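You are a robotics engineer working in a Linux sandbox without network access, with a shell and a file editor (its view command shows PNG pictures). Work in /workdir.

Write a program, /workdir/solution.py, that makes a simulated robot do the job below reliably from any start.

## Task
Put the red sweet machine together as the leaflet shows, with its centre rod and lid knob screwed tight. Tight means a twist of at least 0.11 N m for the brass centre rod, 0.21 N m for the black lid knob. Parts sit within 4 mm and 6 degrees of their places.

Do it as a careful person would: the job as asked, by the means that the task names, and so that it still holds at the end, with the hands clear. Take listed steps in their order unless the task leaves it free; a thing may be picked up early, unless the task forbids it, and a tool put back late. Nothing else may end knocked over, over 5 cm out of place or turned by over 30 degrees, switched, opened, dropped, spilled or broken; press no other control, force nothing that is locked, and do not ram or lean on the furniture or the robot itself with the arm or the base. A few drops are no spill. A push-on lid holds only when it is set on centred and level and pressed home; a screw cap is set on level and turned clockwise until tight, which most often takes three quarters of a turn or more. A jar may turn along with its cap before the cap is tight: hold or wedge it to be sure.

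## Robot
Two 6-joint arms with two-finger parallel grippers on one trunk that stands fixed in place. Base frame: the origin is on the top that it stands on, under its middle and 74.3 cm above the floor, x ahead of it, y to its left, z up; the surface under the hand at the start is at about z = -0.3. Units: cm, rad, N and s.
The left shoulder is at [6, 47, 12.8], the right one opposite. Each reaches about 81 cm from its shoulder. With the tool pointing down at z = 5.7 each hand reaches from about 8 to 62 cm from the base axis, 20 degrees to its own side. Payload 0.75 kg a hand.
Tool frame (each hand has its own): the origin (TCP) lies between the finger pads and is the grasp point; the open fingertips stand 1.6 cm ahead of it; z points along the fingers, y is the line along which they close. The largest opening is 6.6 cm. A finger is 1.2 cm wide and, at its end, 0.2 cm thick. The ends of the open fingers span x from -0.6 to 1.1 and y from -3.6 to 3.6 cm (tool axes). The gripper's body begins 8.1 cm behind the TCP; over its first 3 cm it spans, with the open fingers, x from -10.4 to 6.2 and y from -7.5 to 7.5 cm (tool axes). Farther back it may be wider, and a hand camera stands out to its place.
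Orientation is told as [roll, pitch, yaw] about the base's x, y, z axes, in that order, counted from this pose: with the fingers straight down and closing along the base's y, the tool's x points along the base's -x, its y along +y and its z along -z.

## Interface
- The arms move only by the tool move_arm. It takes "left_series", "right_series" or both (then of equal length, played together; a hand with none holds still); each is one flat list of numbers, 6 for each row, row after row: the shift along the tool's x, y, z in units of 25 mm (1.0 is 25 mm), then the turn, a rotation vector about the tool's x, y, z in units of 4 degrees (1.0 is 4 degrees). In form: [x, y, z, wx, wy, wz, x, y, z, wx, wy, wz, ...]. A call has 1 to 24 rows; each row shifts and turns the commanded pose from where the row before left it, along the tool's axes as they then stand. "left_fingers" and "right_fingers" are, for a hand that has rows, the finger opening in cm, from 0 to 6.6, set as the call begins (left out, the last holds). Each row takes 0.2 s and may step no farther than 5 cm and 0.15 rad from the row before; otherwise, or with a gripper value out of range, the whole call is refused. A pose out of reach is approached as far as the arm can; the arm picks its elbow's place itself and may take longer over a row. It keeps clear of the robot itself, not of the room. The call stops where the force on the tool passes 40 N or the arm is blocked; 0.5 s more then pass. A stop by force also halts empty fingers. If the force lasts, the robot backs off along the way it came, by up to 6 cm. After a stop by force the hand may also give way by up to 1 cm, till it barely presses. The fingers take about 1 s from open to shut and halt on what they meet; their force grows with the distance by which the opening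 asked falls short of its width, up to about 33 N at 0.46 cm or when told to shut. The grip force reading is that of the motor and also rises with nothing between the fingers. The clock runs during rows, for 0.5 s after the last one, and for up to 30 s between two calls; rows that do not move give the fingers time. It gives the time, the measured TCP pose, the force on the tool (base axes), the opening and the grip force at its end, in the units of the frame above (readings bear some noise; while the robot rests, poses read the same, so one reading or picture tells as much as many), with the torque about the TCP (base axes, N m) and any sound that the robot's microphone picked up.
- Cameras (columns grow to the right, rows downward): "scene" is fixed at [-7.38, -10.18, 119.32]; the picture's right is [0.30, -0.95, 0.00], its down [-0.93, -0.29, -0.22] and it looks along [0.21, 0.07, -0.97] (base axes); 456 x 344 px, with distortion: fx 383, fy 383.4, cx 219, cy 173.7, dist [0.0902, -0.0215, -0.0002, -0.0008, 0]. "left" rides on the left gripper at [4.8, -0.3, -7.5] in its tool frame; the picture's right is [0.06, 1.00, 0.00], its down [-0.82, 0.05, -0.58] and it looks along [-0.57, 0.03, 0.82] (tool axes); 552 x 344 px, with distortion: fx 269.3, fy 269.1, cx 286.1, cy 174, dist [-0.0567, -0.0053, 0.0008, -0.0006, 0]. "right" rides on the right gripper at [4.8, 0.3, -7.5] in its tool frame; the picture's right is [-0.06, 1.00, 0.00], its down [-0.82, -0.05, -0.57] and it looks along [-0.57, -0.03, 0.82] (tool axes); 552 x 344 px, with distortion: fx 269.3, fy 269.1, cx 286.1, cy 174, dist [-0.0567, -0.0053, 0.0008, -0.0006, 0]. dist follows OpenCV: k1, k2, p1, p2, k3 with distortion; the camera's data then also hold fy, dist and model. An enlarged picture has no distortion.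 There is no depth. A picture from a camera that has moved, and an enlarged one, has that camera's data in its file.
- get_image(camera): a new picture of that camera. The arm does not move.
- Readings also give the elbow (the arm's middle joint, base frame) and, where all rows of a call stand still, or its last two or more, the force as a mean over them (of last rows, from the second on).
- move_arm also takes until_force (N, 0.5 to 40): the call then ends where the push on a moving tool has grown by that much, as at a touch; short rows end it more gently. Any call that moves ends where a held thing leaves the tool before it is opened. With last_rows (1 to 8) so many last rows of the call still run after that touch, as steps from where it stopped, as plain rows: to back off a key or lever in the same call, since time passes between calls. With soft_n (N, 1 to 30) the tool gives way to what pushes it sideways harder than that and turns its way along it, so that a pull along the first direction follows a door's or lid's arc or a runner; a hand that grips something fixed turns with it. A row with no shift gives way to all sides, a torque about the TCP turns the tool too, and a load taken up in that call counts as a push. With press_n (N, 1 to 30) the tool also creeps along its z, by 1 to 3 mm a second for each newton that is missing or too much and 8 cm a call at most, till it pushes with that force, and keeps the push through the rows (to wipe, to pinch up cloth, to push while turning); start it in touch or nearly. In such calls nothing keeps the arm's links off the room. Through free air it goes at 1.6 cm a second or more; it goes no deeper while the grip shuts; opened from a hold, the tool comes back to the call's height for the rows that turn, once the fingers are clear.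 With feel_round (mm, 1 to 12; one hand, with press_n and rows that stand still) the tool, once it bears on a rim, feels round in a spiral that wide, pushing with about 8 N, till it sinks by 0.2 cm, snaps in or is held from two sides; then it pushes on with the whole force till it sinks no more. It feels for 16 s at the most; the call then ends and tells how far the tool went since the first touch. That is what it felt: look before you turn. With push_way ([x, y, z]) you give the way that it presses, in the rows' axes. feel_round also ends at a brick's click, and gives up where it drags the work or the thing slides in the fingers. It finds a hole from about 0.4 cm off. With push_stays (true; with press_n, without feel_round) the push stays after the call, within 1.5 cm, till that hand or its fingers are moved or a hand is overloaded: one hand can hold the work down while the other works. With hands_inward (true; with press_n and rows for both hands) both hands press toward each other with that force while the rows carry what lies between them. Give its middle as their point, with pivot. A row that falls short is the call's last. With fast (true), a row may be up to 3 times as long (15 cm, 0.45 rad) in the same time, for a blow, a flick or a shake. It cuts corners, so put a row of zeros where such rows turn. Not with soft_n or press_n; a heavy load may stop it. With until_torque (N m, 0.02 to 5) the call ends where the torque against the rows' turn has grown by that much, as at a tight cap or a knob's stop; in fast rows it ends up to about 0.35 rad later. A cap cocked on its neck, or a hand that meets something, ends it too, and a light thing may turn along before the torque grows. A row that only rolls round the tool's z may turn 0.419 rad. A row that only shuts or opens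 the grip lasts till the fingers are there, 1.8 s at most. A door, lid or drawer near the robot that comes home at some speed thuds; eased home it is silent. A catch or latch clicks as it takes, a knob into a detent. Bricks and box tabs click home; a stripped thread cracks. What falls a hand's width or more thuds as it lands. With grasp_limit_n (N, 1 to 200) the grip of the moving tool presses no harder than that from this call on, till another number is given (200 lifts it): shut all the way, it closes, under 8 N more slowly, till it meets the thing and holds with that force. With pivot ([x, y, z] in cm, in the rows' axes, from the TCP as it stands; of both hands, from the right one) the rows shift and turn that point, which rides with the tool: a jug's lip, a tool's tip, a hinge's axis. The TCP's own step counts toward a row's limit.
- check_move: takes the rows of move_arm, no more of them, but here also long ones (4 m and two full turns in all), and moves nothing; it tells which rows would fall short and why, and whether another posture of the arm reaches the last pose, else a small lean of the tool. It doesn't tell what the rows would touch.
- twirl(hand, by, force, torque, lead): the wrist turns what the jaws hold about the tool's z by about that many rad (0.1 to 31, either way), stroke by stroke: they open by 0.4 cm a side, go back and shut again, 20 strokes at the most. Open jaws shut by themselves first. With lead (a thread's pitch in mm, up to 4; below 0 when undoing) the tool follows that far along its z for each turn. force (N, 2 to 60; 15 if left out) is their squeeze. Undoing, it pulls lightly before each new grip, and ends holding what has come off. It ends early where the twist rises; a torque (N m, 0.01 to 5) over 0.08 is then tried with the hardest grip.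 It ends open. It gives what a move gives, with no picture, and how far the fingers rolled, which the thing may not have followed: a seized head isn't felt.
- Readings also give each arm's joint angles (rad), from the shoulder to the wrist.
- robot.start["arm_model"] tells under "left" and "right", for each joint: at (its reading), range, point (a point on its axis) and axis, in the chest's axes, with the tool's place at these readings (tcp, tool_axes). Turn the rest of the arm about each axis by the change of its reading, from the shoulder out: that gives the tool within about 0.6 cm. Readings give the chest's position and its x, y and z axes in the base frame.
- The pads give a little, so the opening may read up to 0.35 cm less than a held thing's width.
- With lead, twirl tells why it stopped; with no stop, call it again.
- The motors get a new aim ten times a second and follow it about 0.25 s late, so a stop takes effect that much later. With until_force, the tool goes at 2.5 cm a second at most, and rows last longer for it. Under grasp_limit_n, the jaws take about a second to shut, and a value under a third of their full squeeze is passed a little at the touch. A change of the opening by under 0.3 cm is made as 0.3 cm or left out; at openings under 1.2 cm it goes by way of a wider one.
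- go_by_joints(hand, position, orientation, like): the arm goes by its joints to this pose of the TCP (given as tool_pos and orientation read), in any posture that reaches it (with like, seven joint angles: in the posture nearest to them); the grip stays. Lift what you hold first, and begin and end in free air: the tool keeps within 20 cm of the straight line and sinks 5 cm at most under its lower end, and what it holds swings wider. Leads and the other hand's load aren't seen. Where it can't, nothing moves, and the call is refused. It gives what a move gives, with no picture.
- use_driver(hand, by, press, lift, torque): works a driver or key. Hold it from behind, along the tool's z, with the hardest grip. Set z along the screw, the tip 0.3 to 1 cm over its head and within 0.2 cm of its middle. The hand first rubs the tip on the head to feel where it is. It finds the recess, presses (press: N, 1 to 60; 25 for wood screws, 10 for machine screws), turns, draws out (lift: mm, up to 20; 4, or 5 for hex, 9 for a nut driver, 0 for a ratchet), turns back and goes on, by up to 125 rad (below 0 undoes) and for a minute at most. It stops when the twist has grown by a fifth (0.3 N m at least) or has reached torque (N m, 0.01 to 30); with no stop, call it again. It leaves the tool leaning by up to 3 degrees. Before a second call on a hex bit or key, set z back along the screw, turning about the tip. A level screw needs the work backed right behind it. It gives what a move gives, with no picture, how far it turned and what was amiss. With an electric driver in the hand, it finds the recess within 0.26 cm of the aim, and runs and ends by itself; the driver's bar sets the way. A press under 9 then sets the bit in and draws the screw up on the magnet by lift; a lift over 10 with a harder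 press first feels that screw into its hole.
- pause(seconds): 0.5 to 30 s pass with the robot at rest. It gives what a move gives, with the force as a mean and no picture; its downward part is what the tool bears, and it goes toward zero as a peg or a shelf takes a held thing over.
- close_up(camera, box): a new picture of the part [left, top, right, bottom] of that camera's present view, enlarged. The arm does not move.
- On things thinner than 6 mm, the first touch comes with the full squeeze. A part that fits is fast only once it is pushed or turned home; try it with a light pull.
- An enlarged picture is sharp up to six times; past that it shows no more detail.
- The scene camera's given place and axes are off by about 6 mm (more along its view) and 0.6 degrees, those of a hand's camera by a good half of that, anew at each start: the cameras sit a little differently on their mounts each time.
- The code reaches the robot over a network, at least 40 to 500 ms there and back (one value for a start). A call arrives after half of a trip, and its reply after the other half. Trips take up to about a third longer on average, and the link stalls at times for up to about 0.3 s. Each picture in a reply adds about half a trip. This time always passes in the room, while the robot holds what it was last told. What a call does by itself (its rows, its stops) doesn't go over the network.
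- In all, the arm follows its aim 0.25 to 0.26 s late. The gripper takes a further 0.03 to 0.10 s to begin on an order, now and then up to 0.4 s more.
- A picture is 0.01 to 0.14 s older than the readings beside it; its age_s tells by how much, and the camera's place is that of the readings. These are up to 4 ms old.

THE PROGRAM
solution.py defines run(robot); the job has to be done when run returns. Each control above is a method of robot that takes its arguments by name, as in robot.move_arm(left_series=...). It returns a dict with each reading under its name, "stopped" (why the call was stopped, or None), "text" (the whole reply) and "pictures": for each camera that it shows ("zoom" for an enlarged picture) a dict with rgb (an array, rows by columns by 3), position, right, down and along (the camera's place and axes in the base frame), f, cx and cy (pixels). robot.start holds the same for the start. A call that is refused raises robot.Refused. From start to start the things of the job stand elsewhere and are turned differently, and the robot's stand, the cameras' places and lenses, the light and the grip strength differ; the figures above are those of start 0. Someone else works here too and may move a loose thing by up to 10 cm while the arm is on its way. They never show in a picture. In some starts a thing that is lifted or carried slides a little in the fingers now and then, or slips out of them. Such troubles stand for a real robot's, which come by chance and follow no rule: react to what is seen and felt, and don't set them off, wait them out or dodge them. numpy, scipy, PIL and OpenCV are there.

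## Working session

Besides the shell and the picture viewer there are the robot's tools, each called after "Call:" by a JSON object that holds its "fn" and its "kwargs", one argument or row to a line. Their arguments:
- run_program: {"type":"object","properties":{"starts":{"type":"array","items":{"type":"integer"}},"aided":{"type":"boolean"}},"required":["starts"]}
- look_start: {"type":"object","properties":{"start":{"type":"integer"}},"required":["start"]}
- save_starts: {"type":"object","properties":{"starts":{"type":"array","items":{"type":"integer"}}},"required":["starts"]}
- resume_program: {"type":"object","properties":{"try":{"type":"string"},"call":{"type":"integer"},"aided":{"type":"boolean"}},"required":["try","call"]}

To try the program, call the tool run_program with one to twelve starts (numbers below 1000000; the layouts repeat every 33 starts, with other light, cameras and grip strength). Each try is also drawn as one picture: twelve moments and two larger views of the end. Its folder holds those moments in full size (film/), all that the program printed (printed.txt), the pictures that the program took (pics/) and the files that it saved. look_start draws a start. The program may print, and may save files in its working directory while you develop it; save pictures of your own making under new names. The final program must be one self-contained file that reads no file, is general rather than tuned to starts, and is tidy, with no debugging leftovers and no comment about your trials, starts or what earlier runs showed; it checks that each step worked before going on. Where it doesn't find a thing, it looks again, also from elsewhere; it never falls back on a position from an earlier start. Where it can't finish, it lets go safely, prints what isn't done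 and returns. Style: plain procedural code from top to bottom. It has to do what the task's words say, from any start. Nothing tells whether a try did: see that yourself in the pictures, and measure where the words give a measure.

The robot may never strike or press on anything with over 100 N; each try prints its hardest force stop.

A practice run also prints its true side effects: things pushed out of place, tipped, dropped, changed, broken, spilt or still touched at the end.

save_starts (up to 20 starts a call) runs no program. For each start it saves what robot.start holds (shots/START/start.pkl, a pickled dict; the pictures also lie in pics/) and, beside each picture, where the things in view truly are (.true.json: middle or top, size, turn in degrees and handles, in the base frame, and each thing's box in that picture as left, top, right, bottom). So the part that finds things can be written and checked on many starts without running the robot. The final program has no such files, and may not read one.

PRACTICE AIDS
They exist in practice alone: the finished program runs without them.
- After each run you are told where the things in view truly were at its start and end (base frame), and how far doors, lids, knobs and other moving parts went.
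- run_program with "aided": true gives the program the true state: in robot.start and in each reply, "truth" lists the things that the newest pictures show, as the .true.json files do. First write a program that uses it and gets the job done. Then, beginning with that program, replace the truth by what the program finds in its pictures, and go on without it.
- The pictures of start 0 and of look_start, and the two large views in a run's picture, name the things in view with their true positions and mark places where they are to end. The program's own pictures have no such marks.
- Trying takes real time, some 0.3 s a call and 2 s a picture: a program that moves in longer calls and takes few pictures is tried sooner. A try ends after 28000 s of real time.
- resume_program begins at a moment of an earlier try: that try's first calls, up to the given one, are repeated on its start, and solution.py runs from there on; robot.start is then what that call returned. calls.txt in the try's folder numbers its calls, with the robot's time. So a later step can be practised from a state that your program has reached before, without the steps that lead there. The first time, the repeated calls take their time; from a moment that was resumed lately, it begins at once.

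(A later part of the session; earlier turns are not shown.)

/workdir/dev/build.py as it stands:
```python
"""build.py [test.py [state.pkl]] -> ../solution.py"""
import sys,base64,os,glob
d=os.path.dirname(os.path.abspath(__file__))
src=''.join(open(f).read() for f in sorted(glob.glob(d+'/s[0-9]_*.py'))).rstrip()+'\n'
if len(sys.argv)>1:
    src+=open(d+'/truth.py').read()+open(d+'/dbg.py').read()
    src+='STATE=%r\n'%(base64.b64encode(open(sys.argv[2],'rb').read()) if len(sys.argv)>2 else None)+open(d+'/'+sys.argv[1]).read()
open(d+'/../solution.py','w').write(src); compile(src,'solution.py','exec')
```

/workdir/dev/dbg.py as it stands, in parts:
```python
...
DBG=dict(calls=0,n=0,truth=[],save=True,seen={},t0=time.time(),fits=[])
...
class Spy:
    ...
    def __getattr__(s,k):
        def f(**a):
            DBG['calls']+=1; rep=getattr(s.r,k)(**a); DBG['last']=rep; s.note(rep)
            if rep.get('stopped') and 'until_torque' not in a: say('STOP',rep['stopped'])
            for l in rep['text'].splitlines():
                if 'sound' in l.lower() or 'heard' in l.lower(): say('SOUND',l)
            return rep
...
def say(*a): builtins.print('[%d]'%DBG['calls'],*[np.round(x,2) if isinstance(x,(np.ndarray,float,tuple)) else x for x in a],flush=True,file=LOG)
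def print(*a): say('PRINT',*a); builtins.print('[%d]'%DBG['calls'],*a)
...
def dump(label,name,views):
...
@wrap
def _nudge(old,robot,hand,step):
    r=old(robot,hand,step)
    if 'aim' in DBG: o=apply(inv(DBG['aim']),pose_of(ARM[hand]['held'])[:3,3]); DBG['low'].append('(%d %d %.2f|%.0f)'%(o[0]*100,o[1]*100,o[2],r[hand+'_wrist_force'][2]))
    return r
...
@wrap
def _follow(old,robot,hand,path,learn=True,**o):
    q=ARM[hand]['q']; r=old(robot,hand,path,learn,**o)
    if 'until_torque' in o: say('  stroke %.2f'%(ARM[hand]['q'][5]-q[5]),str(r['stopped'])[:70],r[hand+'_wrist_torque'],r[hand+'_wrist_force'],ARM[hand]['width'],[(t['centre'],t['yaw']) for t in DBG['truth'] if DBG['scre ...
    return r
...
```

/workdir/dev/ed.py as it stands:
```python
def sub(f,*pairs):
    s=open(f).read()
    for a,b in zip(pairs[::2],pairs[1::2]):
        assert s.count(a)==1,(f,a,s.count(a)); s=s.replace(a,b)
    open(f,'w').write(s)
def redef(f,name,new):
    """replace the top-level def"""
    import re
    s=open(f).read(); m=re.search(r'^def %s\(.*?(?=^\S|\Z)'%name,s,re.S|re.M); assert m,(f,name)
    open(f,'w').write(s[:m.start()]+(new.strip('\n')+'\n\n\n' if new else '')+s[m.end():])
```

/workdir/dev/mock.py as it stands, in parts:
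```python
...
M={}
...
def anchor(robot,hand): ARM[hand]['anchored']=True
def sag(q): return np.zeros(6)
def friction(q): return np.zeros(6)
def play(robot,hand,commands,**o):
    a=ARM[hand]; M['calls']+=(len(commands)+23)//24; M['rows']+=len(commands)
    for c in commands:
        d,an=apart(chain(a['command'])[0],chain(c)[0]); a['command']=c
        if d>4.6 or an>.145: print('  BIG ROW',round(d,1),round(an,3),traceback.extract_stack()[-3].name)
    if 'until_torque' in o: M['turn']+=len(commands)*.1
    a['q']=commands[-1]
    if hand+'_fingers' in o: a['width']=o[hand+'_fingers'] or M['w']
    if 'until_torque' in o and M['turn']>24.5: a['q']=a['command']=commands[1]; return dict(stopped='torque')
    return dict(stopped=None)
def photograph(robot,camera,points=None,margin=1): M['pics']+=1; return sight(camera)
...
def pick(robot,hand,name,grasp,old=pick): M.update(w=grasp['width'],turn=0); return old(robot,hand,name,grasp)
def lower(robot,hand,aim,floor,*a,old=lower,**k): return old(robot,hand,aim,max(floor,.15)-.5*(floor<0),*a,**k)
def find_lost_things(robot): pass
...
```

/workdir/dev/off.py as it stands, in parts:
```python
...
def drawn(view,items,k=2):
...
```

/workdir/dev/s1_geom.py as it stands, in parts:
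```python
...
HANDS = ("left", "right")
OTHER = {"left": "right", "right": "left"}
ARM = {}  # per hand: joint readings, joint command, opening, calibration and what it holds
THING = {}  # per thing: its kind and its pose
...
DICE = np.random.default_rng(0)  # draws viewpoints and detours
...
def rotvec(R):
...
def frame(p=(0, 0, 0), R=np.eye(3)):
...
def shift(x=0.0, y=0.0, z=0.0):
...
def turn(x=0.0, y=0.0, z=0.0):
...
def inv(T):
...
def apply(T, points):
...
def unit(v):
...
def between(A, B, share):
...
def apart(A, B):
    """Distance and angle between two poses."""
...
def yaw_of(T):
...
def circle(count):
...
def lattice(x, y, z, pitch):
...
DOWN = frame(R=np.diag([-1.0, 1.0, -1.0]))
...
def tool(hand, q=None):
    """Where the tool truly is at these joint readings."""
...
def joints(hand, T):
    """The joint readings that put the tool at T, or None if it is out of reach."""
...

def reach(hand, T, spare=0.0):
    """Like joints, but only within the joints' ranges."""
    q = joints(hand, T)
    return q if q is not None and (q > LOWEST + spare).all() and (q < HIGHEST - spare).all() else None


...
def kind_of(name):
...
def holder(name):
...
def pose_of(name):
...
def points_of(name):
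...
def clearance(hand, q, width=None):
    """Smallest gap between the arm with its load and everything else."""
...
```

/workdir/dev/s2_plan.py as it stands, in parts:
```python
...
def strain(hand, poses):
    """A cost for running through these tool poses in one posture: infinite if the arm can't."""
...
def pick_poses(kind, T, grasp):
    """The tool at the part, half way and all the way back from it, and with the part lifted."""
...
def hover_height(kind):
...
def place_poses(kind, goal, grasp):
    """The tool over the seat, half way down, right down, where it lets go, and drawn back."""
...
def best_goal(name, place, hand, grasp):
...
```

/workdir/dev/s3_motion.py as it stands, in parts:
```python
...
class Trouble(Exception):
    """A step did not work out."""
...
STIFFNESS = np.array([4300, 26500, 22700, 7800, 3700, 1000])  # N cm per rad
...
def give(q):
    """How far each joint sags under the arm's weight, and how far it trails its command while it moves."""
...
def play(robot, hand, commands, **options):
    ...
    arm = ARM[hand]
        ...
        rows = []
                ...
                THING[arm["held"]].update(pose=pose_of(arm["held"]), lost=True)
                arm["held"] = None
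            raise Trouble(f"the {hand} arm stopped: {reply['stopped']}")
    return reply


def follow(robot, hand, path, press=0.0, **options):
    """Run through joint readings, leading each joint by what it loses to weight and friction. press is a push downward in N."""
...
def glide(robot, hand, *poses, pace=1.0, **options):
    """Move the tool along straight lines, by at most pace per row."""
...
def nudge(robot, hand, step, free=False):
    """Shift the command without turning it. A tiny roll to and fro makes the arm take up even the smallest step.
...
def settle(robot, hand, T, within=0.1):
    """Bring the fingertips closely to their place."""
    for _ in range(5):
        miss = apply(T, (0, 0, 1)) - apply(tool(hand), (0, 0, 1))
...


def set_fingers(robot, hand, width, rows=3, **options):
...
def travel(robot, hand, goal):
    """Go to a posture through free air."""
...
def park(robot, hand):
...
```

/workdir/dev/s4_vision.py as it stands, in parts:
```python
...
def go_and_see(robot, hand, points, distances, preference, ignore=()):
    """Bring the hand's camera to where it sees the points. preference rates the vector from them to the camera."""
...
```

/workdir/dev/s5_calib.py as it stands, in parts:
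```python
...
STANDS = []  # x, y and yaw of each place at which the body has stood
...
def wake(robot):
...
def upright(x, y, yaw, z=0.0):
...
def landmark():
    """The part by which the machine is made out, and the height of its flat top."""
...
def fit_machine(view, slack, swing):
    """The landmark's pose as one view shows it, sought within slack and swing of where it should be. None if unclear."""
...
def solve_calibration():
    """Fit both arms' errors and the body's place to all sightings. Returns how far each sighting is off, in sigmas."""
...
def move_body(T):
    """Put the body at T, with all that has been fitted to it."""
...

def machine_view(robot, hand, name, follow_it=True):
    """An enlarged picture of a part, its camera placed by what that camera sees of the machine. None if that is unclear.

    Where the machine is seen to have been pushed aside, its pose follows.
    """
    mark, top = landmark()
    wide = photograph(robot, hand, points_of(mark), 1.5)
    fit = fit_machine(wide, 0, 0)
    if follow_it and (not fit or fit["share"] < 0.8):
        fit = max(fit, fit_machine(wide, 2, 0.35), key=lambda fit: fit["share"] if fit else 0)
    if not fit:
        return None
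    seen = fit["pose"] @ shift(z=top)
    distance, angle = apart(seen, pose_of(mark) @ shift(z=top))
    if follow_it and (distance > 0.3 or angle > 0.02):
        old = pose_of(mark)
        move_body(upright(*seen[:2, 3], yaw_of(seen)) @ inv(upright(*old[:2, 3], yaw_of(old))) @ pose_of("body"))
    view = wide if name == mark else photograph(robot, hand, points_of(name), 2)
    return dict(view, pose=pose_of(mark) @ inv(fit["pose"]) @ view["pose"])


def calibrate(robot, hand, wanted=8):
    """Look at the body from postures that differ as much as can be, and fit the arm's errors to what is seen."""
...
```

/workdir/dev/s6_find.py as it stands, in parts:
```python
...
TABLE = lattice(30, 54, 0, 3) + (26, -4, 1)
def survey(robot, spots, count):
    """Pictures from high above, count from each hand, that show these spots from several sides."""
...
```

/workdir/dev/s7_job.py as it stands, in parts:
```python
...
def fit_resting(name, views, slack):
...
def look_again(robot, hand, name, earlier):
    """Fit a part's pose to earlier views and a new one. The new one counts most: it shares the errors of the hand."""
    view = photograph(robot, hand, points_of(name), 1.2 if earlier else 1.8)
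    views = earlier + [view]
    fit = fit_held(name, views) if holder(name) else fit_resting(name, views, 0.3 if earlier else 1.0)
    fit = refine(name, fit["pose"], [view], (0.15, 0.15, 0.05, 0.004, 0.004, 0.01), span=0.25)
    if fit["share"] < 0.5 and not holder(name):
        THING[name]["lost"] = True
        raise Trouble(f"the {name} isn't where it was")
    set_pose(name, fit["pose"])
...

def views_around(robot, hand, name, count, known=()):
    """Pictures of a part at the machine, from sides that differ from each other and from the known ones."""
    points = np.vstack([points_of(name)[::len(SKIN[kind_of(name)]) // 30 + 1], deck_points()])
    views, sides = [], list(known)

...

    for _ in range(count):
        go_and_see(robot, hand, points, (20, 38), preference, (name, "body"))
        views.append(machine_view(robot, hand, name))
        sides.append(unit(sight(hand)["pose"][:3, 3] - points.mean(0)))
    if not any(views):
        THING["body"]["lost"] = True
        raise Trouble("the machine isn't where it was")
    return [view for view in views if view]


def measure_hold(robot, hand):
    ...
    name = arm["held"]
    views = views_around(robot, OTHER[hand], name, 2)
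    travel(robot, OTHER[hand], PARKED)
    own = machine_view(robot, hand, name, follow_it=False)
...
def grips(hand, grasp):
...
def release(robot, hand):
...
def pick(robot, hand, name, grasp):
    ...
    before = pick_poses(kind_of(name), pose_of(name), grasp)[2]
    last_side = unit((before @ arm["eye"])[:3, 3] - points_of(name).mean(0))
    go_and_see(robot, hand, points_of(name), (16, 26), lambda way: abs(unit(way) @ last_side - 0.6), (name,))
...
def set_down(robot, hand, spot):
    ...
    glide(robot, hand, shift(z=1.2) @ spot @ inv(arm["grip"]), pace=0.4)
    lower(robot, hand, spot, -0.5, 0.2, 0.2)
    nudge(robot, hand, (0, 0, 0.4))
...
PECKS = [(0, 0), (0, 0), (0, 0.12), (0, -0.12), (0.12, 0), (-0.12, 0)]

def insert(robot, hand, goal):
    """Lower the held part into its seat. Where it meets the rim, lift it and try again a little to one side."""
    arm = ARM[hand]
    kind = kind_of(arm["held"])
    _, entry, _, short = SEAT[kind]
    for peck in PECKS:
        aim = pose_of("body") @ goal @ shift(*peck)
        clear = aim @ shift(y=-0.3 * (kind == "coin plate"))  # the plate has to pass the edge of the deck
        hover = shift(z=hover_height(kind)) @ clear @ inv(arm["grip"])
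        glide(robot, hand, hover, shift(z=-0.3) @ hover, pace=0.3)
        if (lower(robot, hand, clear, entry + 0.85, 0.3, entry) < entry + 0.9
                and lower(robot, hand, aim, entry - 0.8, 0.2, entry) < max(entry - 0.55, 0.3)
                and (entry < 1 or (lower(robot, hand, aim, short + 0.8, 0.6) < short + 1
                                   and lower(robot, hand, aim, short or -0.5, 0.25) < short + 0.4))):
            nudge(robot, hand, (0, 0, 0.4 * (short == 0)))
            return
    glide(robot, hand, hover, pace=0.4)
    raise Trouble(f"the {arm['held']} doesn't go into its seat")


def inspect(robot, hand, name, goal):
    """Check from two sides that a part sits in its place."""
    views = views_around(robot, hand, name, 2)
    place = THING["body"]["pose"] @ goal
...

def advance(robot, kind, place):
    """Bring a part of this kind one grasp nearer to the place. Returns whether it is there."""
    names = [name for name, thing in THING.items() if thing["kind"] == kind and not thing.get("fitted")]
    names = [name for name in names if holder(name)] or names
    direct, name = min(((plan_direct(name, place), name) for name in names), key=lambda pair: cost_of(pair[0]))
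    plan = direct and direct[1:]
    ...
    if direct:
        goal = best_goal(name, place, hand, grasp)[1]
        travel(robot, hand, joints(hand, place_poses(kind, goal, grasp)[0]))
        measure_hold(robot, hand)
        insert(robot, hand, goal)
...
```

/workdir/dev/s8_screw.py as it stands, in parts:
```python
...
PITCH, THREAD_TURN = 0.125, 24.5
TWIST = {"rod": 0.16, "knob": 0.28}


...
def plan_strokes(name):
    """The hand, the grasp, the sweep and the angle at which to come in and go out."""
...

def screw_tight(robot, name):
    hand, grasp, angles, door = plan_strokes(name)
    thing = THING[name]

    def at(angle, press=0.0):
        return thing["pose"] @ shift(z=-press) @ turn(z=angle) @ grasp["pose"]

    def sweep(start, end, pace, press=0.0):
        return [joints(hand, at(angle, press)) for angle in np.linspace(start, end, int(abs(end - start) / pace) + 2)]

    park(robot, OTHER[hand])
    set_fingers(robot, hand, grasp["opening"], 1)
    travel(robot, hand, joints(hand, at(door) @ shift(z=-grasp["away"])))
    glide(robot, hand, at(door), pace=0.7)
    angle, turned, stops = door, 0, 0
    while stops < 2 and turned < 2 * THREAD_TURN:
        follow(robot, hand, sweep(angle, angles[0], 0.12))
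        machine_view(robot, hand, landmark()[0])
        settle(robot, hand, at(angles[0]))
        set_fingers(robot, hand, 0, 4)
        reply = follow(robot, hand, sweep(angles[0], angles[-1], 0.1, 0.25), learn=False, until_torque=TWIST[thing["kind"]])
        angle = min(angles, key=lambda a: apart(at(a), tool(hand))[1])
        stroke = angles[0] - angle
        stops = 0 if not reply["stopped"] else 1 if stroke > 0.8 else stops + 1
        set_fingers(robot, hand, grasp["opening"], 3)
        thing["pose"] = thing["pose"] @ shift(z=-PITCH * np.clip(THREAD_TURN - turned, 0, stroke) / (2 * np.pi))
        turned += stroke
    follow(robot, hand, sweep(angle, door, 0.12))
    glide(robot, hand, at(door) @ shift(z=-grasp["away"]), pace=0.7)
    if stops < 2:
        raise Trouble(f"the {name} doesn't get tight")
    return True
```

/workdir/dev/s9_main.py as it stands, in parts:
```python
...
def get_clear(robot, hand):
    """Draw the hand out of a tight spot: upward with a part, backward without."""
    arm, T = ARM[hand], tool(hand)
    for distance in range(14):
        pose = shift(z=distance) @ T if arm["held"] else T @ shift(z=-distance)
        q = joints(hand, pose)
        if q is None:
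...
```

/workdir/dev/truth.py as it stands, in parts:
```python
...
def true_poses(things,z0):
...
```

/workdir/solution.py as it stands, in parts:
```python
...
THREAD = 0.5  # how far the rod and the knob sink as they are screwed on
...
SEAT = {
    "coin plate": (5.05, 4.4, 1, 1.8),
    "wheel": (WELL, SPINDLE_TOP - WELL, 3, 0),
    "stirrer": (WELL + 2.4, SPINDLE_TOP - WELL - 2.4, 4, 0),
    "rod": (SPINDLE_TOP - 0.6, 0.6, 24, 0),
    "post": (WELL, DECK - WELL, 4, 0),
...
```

```bash
cd /workdir/dev && cat > a.py <<'E'
from ed import *
f='s5_calib.py'
redef(f,'machine_view','''
def machine_view(robot, hand, name, follow_it=True):
    """An enlarged picture of a part, its camera placed by what that camera sees of the machine. None if that is unclear.

    Where the machine is plainly seen to have been pushed aside, its pose follows.
    """
    mark, top = landmark()
    wide = photograph(robot, hand, points_of(mark), 1.5)
    fit = fit_machine(wide, 0, 0)
    if follow_it and (not fit or fit["share"] < 0.7):
        wider = fit_machine(wide, 2, 0.35)
        if wider and wider["share"] > 0.72 and wider["count"] > max(70, 1.1 * fit["count"] if fit else 0):
            fit = wider
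    if not fit:
        return None
    seen, old = fit["pose"] @ shift(z=top), pose_of(mark) @ shift(z=top)
    distance, angle = apart(seen, old)
    if follow_it and (distance > 0.35 or angle > 0.025) and fit["share"] > 0.72 and fit["count"] > 70:
        move_body(upright(*seen[:2, 3], yaw_of(seen)) @ inv(upright(*old[:2, 3], yaw_of(old))) @ pose_of("body"))
    view = wide if name == mark else photograph(robot, hand, points_of(name), 2)
    return dict(view, pose=pose_of(mark) @ inv(fit["pose"]) @ view["pose"])
''')
f='s7_job.py'
sub(f,'fit_resting(name, views, 0.3 if earlier else 1.0)','fit_resting(name, views, 1.05)','points_of(name), 1.2 if earlier else 1.8)','points_of(name), 1.8)',
'''        views.append(machine_view(robot, hand, name))
''','''        stood = pose_of("body")
        view = machine_view(robot, hand, name)
        views = [dict(old, pose=pose_of("body") @ inv(stood) @ old["pose"]) for old in views] + [view] * bool(view)
''','''    if not any(views):
        THING["body"]["lost"] = True
        raise Trouble("the machine isn't where it was")
    return [view for view in views if view]
''','''        if len(views) == 2:
            return views
    THING["body"]["lost"] = True
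    raise Trouble("the machine isn't where it was")
''','def views_around(robot, hand, name, count, known=()):','def views_around(robot, hand, name):',
'"""Pictures of a part at the machine, from sides that differ from each other and from the known ones."""','"""Two pictures of a part at the machine, from different sides."""',
'views, sides = [], list(known)','views, sides = [], []','for _ in range(count):','for _ in range(5):',
'views = views_around(robot, OTHER[hand], name, 2)\n','''stood = pose_of("body")
    views = views_around(robot, OTHER[hand], name)
    if apart(stood, pose_of("body"))[0] > 0.8 or apart(stood, pose_of("body"))[1] > 0.1:
        raise Trouble("the machine has been moved")
''','views_around(robot, hand, name, 2)','views_around(robot, hand, name)',
'''        THING[name]["lost"] = True
        raise Trouble(f"the {name} isn't where it was")''','''        THING["body" if THING[name].get("fitted") else name]["lost"] = True
        raise Trouble(f"the {name} isn't where it was")''')
redef(f,'pick','''
def close_in(robot, hand, name, grasp):
    """Look at a part from two sides and bring the open fingers around it."""
    def before():
        return pick_poses(kind_of(name), pose_of(name), grasp)[2]

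    last_side = unit((before() @ ARM[hand]["eye"])[:3, 3] - points_of(name).mean(0))
    go_and_see(robot, hand, points_of(name), (16, 26),
               lambda way: abs(unit(way) @ last_side - 0.65) + 3 * max(0, 0.6 - unit(way)[2]), (name,))
    views = look_again(robot, hand, name, [])
    set_fingers(robot, hand, max(grasp["opening"], 4.5), 1)
    travel(robot, hand, joints(hand, before()))
    look_again(robot, hand, name, views)
    set_fingers(robot, hand, grasp["opening"], 1)
    at = pose_of(name) @ grasp["pose"]
    glide(robot, hand, at @ shift(z=1 - grasp["away"]), at @ shift(z=-0.5), pace=0.7)
    glide(robot, hand, at, pace=0.2)
    settle(robot, hand, at)


def pick(robot, hand, name, grasp):
    """Take a part from where it rests, or from the other hand."""
    giver = holder(name)
    close_in(robot, hand, name, grasp)
    at, _, before, lifted = pick_poses(kind_of(name), pose_of(name), grasp)
    set_fingers(robot, hand, 0, 6)
    if not grips(hand, grasp):
        set_fingers(robot, hand, grasp["opening"], 5)
        glide(robot, hand, before, pace=0.7)
        raise Trouble(f"the fingers missed the {name}")
    off = inv(tool(hand)) @ at
    if giver:
        release(robot, giver)
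    ARM[hand].update(held=name, grasp=grasp, grip=shift(off[0, 3], 0, off[2, 3]) @ turn(y=rotvec(off)[1]) @ inv(grasp["pose"]))
    if giver:
        park(robot, giver)
    else:
        glide(robot, hand, lifted, pace=0.5)
''')
redef(f,'lower','''
def lower(robot, hand, aim, entry, floor, berth=(0, 0)):
    """Lower the held part till it is floor above the aim, or till it bears on something. Returns its height above the aim.

    It is steered closely over the aim till it has sunk to entry, and keeps the berth till shortly before that.
    """
    def offset():
        return pose_of(ARM[hand]["held"])[:3, 3] - aim[:3, 3]

    stall, waits, free_force = 0, 0, 1
    for _ in range(70):
        side, height = offset()[:2], offset()[2]
        above = height > entry + 0.05 and stall < 0.3
        if height < floor + 0.1 or (height < entry and np.abs(side).max() > 0.7):
            break
        side -= np.multiply(berth, height > entry + 0.9) if above else np.clip(side, -0.18, 0.18)
        drop = 0.2 if abs(height - entry) < 0.9 or height < max(floor, 0) + 0.9 else 0.35 if above else 0.6
        if above and height < entry + 0.45 and np.abs(side).max() > 0.07 and waits < 5:
            drop, waits = 0, waits + 1
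        force = nudge(robot, hand, np.r_[-0.6 * side, -drop], free=above)[hand + "_wrist_force"][2]
        sinks = height - offset()[2] > max(0.4 * drop, 0.05)
        stall = 0 if sinks else stall + drop
        if stall > 1.15 or force > free_force + (5 if stall > 0.3 else 14):
            break
        if sinks and above:
            free_force = max(free_force, force)
    return offset()[2]
''')
sub(f,'lower(robot, hand, spot, -0.5, 0.2, 0.2)','lower(robot, hand, spot, 0.2, -0.6)')
redef(f,'insert','''
def insert(robot, hand, goal):
    """Lower the held part into its seat. Where it meets the rim, lift it and try again a little to one side."""
    arm = ARM[hand]
    kind = kind_of(arm["held"])
    _, entry, _, short = SEAT[kind]
    berth = -0.3 * (kind == "coin plate") * pose_of("body")[:2, 1]  # the plate has to pass the edge of the deck
    for peck in PECKS:
        aim = pose_of("body") @ goal @ shift(*peck)
        hover = shift(*berth, hover_height(kind)) @ aim @ inv(arm["grip"])
        rise = shift(z=max(hover[2, 3] - tool(hand)[2, 3], 0)) @ tool(hand)
        glide(robot, hand, between(rise, hover, 0.5), hover, shift(z=-0.3) @ hover, pace=0.3)
        settle(robot, hand, shift(z=-0.3) @ hover, 0.35)
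        if lower(robot, hand, aim, entry, short or -0.6, berth) < short + min(0.6, entry / 2):
            nudge(robot, hand, (0, 0, 0.4 * (short == 0)))
            return
    glide(robot, hand, hover, pace=0.4)
    raise Trouble(f"the {arm['held']} doesn't go into its seat")
''')
sub(f,'''    names = [name for name in names if holder(name)] or names
''','''    for name in names:
        goal = min((place @ turn(z=angle) for angle in circle(SEAT[kind][2])), key=lambda goal: apart(pose_of("body") @ goal, pose_of(name))[1])
        if not holder(name) and apart(pose_of("body") @ goal, pose_of(name))[0] < 0.6:
            inspect(robot, nearest_hand(pose_of(name)[:3, 3]), name, goal)
            return True
    names = [name for name in names if holder(name)] or names
''','''        goal = best_goal(name, place, hand, grasp)[1]
        travel(robot, hand, joints(hand, place_poses(kind, goal, grasp)[0]))
''','''        goal = carry_over(robot, hand, place)
''','def advance(','''def carry_over(robot, hand, place):
    """Bring the held part down to just above its place. Returns the turn in which it is to go in."""
    name, grasp = ARM[hand]["held"], ARM[hand]["grasp"]
    best = best_goal(name, place, hand, grasp)
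    if not best:
        raise Trouble(f"this hold doesn't bring the {name} to its place")
    hover = place_poses(kind_of(name), best[1], grasp)[0]
    higher = next(pose for pose in (shift(z=z) @ hover for z in (1.5, 1, 0.5, 0)) if reach(hand, pose) is not None)
    travel(robot, hand, joints(hand, higher))
    glide(robot, hand, hover, pace=0.4)
    return best[1]


def advance(''')
sub('s1_geom.py','def reach(','''def nearest_hand(point):
    return "left" if point[1] > 0 else "right"


def reach(''')
f='s8_screw.py'
sub(f,'''TWIST = {"rod": 0.16, "knob": 0.28}
''','''TWIST = {"rod": 0.11, "knob": 0.21}  # N m at which each is tight
PRESS = {"rod": 2.5, "knob": 5}  # N that keep the thread engaged and the machine from turning along
WRIST_DRAG = 0.05  # N m that the wrist reads when it turns freely
''')
redef(f,'screw_tight','''
def screw_tight(robot, name):
    """Turn a part clockwise, stroke by stroke, till it holds its twist in two grips running."""
    hand, grasp, angles, door = plan_strokes(name)
    thing, needed = THING[name], TWIST[kind_of(name)]
    thing.setdefault("turned", 0.0)

    def at(angle):
        return thing["pose"] @ turn(z=angle) @ grasp["pose"]

    def sweep(start, end):
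        path = [joints(hand, at(angle)) for angle in np.linspace(start, end, int(abs(end - start) / 0.11) + 2)]
        if any(q is None for q in path):
            raise Trouble(f"the {name} is out of reach")
        return path

    def tighten(finest):
        """One stroke, which ends soon after the part resists. Returns the angle reached and the highest twist."""
        angle, twists = angles[0], [0]
        while angle > angles[-1] + 0.05 and sum(twist > 0.5 * needed for twist in twists) < 2 and twists[-1] < 1.3 * needed:
            step = min(np.clip(THREAD_TURN - 3 - thing["turned"], finest, 0.9), angle - angles[-1])
            step = min(step, 0.1) if twists[-1] > 0.5 * needed else step
            reply = follow(robot, hand, sweep(angle, angle - step), PRESS[kind_of(name)])
            twists.append(reply[hand + "_wrist_torque"][2] - WRIST_DRAG)
            thing["pose"] = thing["pose"] @ shift(z=-PITCH * step / (2 * np.pi) * (thing["turned"] < THREAD_TURN))
            angle, thing["turned"] = angle - step, thing["turned"] + step
            if not grips(hand, grasp):
                return angle, 0
        return angle, max(twists)

    park(robot, OTHER[hand])
    close_in(robot, hand, name, dict(grasp, pose=turn(z=door) @ grasp["pose"]))
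    angle, held, limit = door, [], thing["turned"] + 1.6 * THREAD_TURN
    while sum(twist > needed for twist in held) < 2 and len(held) < 5 and thing["turned"] < limit:
        start = angles[0] if not held or angle < angles[-1] + 1 else angle - 0.15
        follow(robot, hand, sweep(angle, start))
        settle(robot, hand, at(start))
        set_fingers(robot, hand, 0, 5)
        angle, twist = tighten(0.1 if held else 0.2)
        held = held + [twist] if twist > 0.5 * needed else []
        follow(robot, hand, [ARM[hand]["q"]] * 3, **{hand + "_fingers": grasp["opening"]})
    follow(robot, hand, sweep(angle, door))
    glide(robot, hand, at(door) @ shift(z=-grasp["away"]), pace=0.7)
    if len(held) < 2:
        raise Trouble(f"the {name} doesn't get tight")
    print(f"The {name} held a twist of {max(held):.2f} N m.")
    inspect(robot, hand, name, upright(0, 0, 0, SEAT[kind_of(name)][0] - THREAD))
    return True
''')
sub('s9_main.py','''    arm, T = ARM[hand], tool(hand)
''','''    arm, T = ARM[hand], tool(hand)
    if not arm["held"] and "grasp" in arm and arm["width"] < arm["grasp"]["width"] + 0.5:
        follow(robot, hand, [arm["q"]] * 4, **{hand + "_fingers": arm["grasp"]["opening"]})
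''')
sub('s7_job.py','''    last_side = unit(''','''    ARM[hand]["grasp"] = grasp
    last_side = unit(''','ARM[hand].update(held=name, grasp=grasp, grip','ARM[hand].update(held=name, grip')
sub('s3_motion.py','''                arm["held"] = None
''','''                arm["held"] = None
            elif "body" in THING:
                THING["body"]["lost"] = True
''')
sub('dbg.py','''def _nudge(old,robot,hand,step):
    r=old(robot,hand,step)''','''def _nudge(old,robot,hand,step,**k):
    r=old(robot,hand,step,**k)''','''def _follow(old,robot,hand,path,learn=True,**o):
    q=ARM[hand]['q']; r=old(robot,hand,path,learn,**o)
''','''def _follow(old,robot,hand,path,press=0,**o):
    q=ARM[hand]['q']; r=old(robot,hand,path,press,**o)
    if press:
        e=apply(inv(tool(hand,path[-1])),apply(tool(hand),(0,0,1)))-(0,0,1); DBG.setdefault('st',[]).append('%d(%d %d %d)'%(100*r[hand+'_wrist_torque'][2],*(100*e)))
    elif DBG.get('st'): say('  stroke %.1f'%THING[DBG['screwing']]['turned'],' '.join(DBG.pop('st')))
''',''' and 'until_torque' not in a''','')
s=open('dbg.py').read(); open('dbg.py','w').write(''.join(l for l in s.splitlines(1) if 'until_torque' not in l))
sub('mock.py','''def sag(q): return np.zeros(6)
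def friction(q): return np.zeros(6)
''','def give(q): return np.zeros(6),np.zeros(6)+1e-6\nSTIFFNESS=STIFFNESS*1e3\n','''    if 'until_torque' in o: M['turn']+=len(commands)*.1
''','','''    if 'until_torque' in o and M['turn']>24.5: a['q']=a['command']=commands[1]; return dict(stopped='torque')
    return dict(stopped=None)''','''    t=[t['turned'] for t in (THING['rod'],THING['knob']) if 'turned' in t]
    return {'stopped':None,hand+'_wrist_force':[0,0,0],hand+'_wrist_torque':[0,0,.3*bool(t and t[-1]>25)]}''',
'def lower(robot,hand,aim,floor,*a,old=lower,**k): return old(robot,hand,aim,max(floor,.15)-.5*(floor<0),*a,**k)','def lower(robot,hand,aim,entry,floor,*a,old=lower,**k): return old(robot,hand,aim,entry,max(floor,0),*a,**k)')
E
python3 a.py && time python3 mock.py 7 23
```

```text
start 7
  BIG ROW 0.0 2.75 tighten
The rod held a twist of 0.25 N m.
  BIG ROW 0.0 2.85 tighten
The knob held a twist of 0.25 N m.
The sweet machine is assembled.
   763 calls 5695 rows 188 pics 67s
start 23
  BIG ROW 0.3 2.75 tighten
The rod held a twist of 0.25 N m.
  BIG ROW 0.1 0.85 tighten
The knob held a twist of 0.25 N m.
The sweet machine is assembled.
   771 calls 5754 rows 185 pics 67s
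real	2m14.786s
user	2m14.356s
sys	0m0.524s
```

```bash
cd /workdir/dev && cat > a.py <<'E'
from ed import *
f='s8_screw.py'
sub(f,'''    def tighten(finest):''','''    def resists(twist):
        return twist > needed * (0.5 if thing["turned"] > 0.75 * THREAD_TURN else 1)

    def tighten(angle, finest):''','angle, twists = angles[0], [0]','twists = [0]','sum(twist > 0.5 * needed for twist in twists)','sum(map(resists, twists))',
'if twists[-1] > 0.5 * needed else','if resists(twists[-1]) else','tighten(0.1 if','tighten(start, 0.1 if','if twist > 0.5 * needed else []','if resists(twist) else []')
s=open(f).read(); import re
a,b=s.split('def screw_tight'); b=re.sub(r'\btwists\b','torques',b); b=re.sub(r'(?<!its )(?<!highest )(?<!held a )\btwist\b','torque',b); open(f,'w').write(a+'def screw_tight'+b)
E
python3 a.py
cat > e10.py <<'E'
def run(robot):
    global SLACK
    robot=Spy(robot); wake(robot)
    th=robot.start['truth']; THING['body']=dict(kind='body',pose=true_poses(th,th[0]['foot_top_z'][0])['body'][0])
    THING['leaflet']=dict(kind='leaflet',pose=upright(57,0,-np.pi/2))
    B=THING['body']['pose']; STANDS.append(np.array([B[0,3],B[1,3],yaw_of(B)]))
    for h in HANDS: park(robot,h)
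    views=[photograph(robot,'scene')]+[photograph(robot,'scene',lattice(15,18,6,3)+(x,y,6),1) for x in(11,41) for y in(-40,-4,32)]+[photograph(robot,'scene',points_of('body'),3)]
    for h in HANDS: calibrate(robot,h); park(robot,h)
    say('calib',solve_calibration())
    views+=survey(robot,TABLE,5); dump('survey','all',views)
    for h in HANDS:
        n=0
        while n<3:
            T=frame(DICE.uniform((15,-20,24),(42,20,34)))@turn(z=DICE.uniform(-3.2,3.2))@turn(y=DICE.uniform(-.7,.7))@DOWN
            if strain(h,[shift(z=1)@T,shift(z=-2)@T])==np.inf or clearance(h,joints(h,T))<5: continue
            n+=1; travel(robot,h,joints(h,T))
            THING['x']=dict(kind='knob',pose=T); ARM[h].update(held='x',grip=shift(z=3)); aim=shift(z=-1.4)@T@shift(z=3)
            for v,S in enumerate(((0,0,0,0,0,0),(0,1,0,0,0,0),(1,1,1,1,1,0))):
                SLACK=np.array(S); glide(robot,h,T,shift(z=-.3)@T,pace=.3); c=DBG['calls']; e0=(pose_of('x')-aim)[:3,3]
                lower(robot,h,aim,0,-.05); say('TEST',v,DBG['calls']-c,*(pose_of('x')-aim)[:3,3].round(3),*e0.round(3))
            ARM[h]['held']=None; del THING['x']
        park(robot,h)
E
python3 build.py e10.py
```

```text
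(no output)
```

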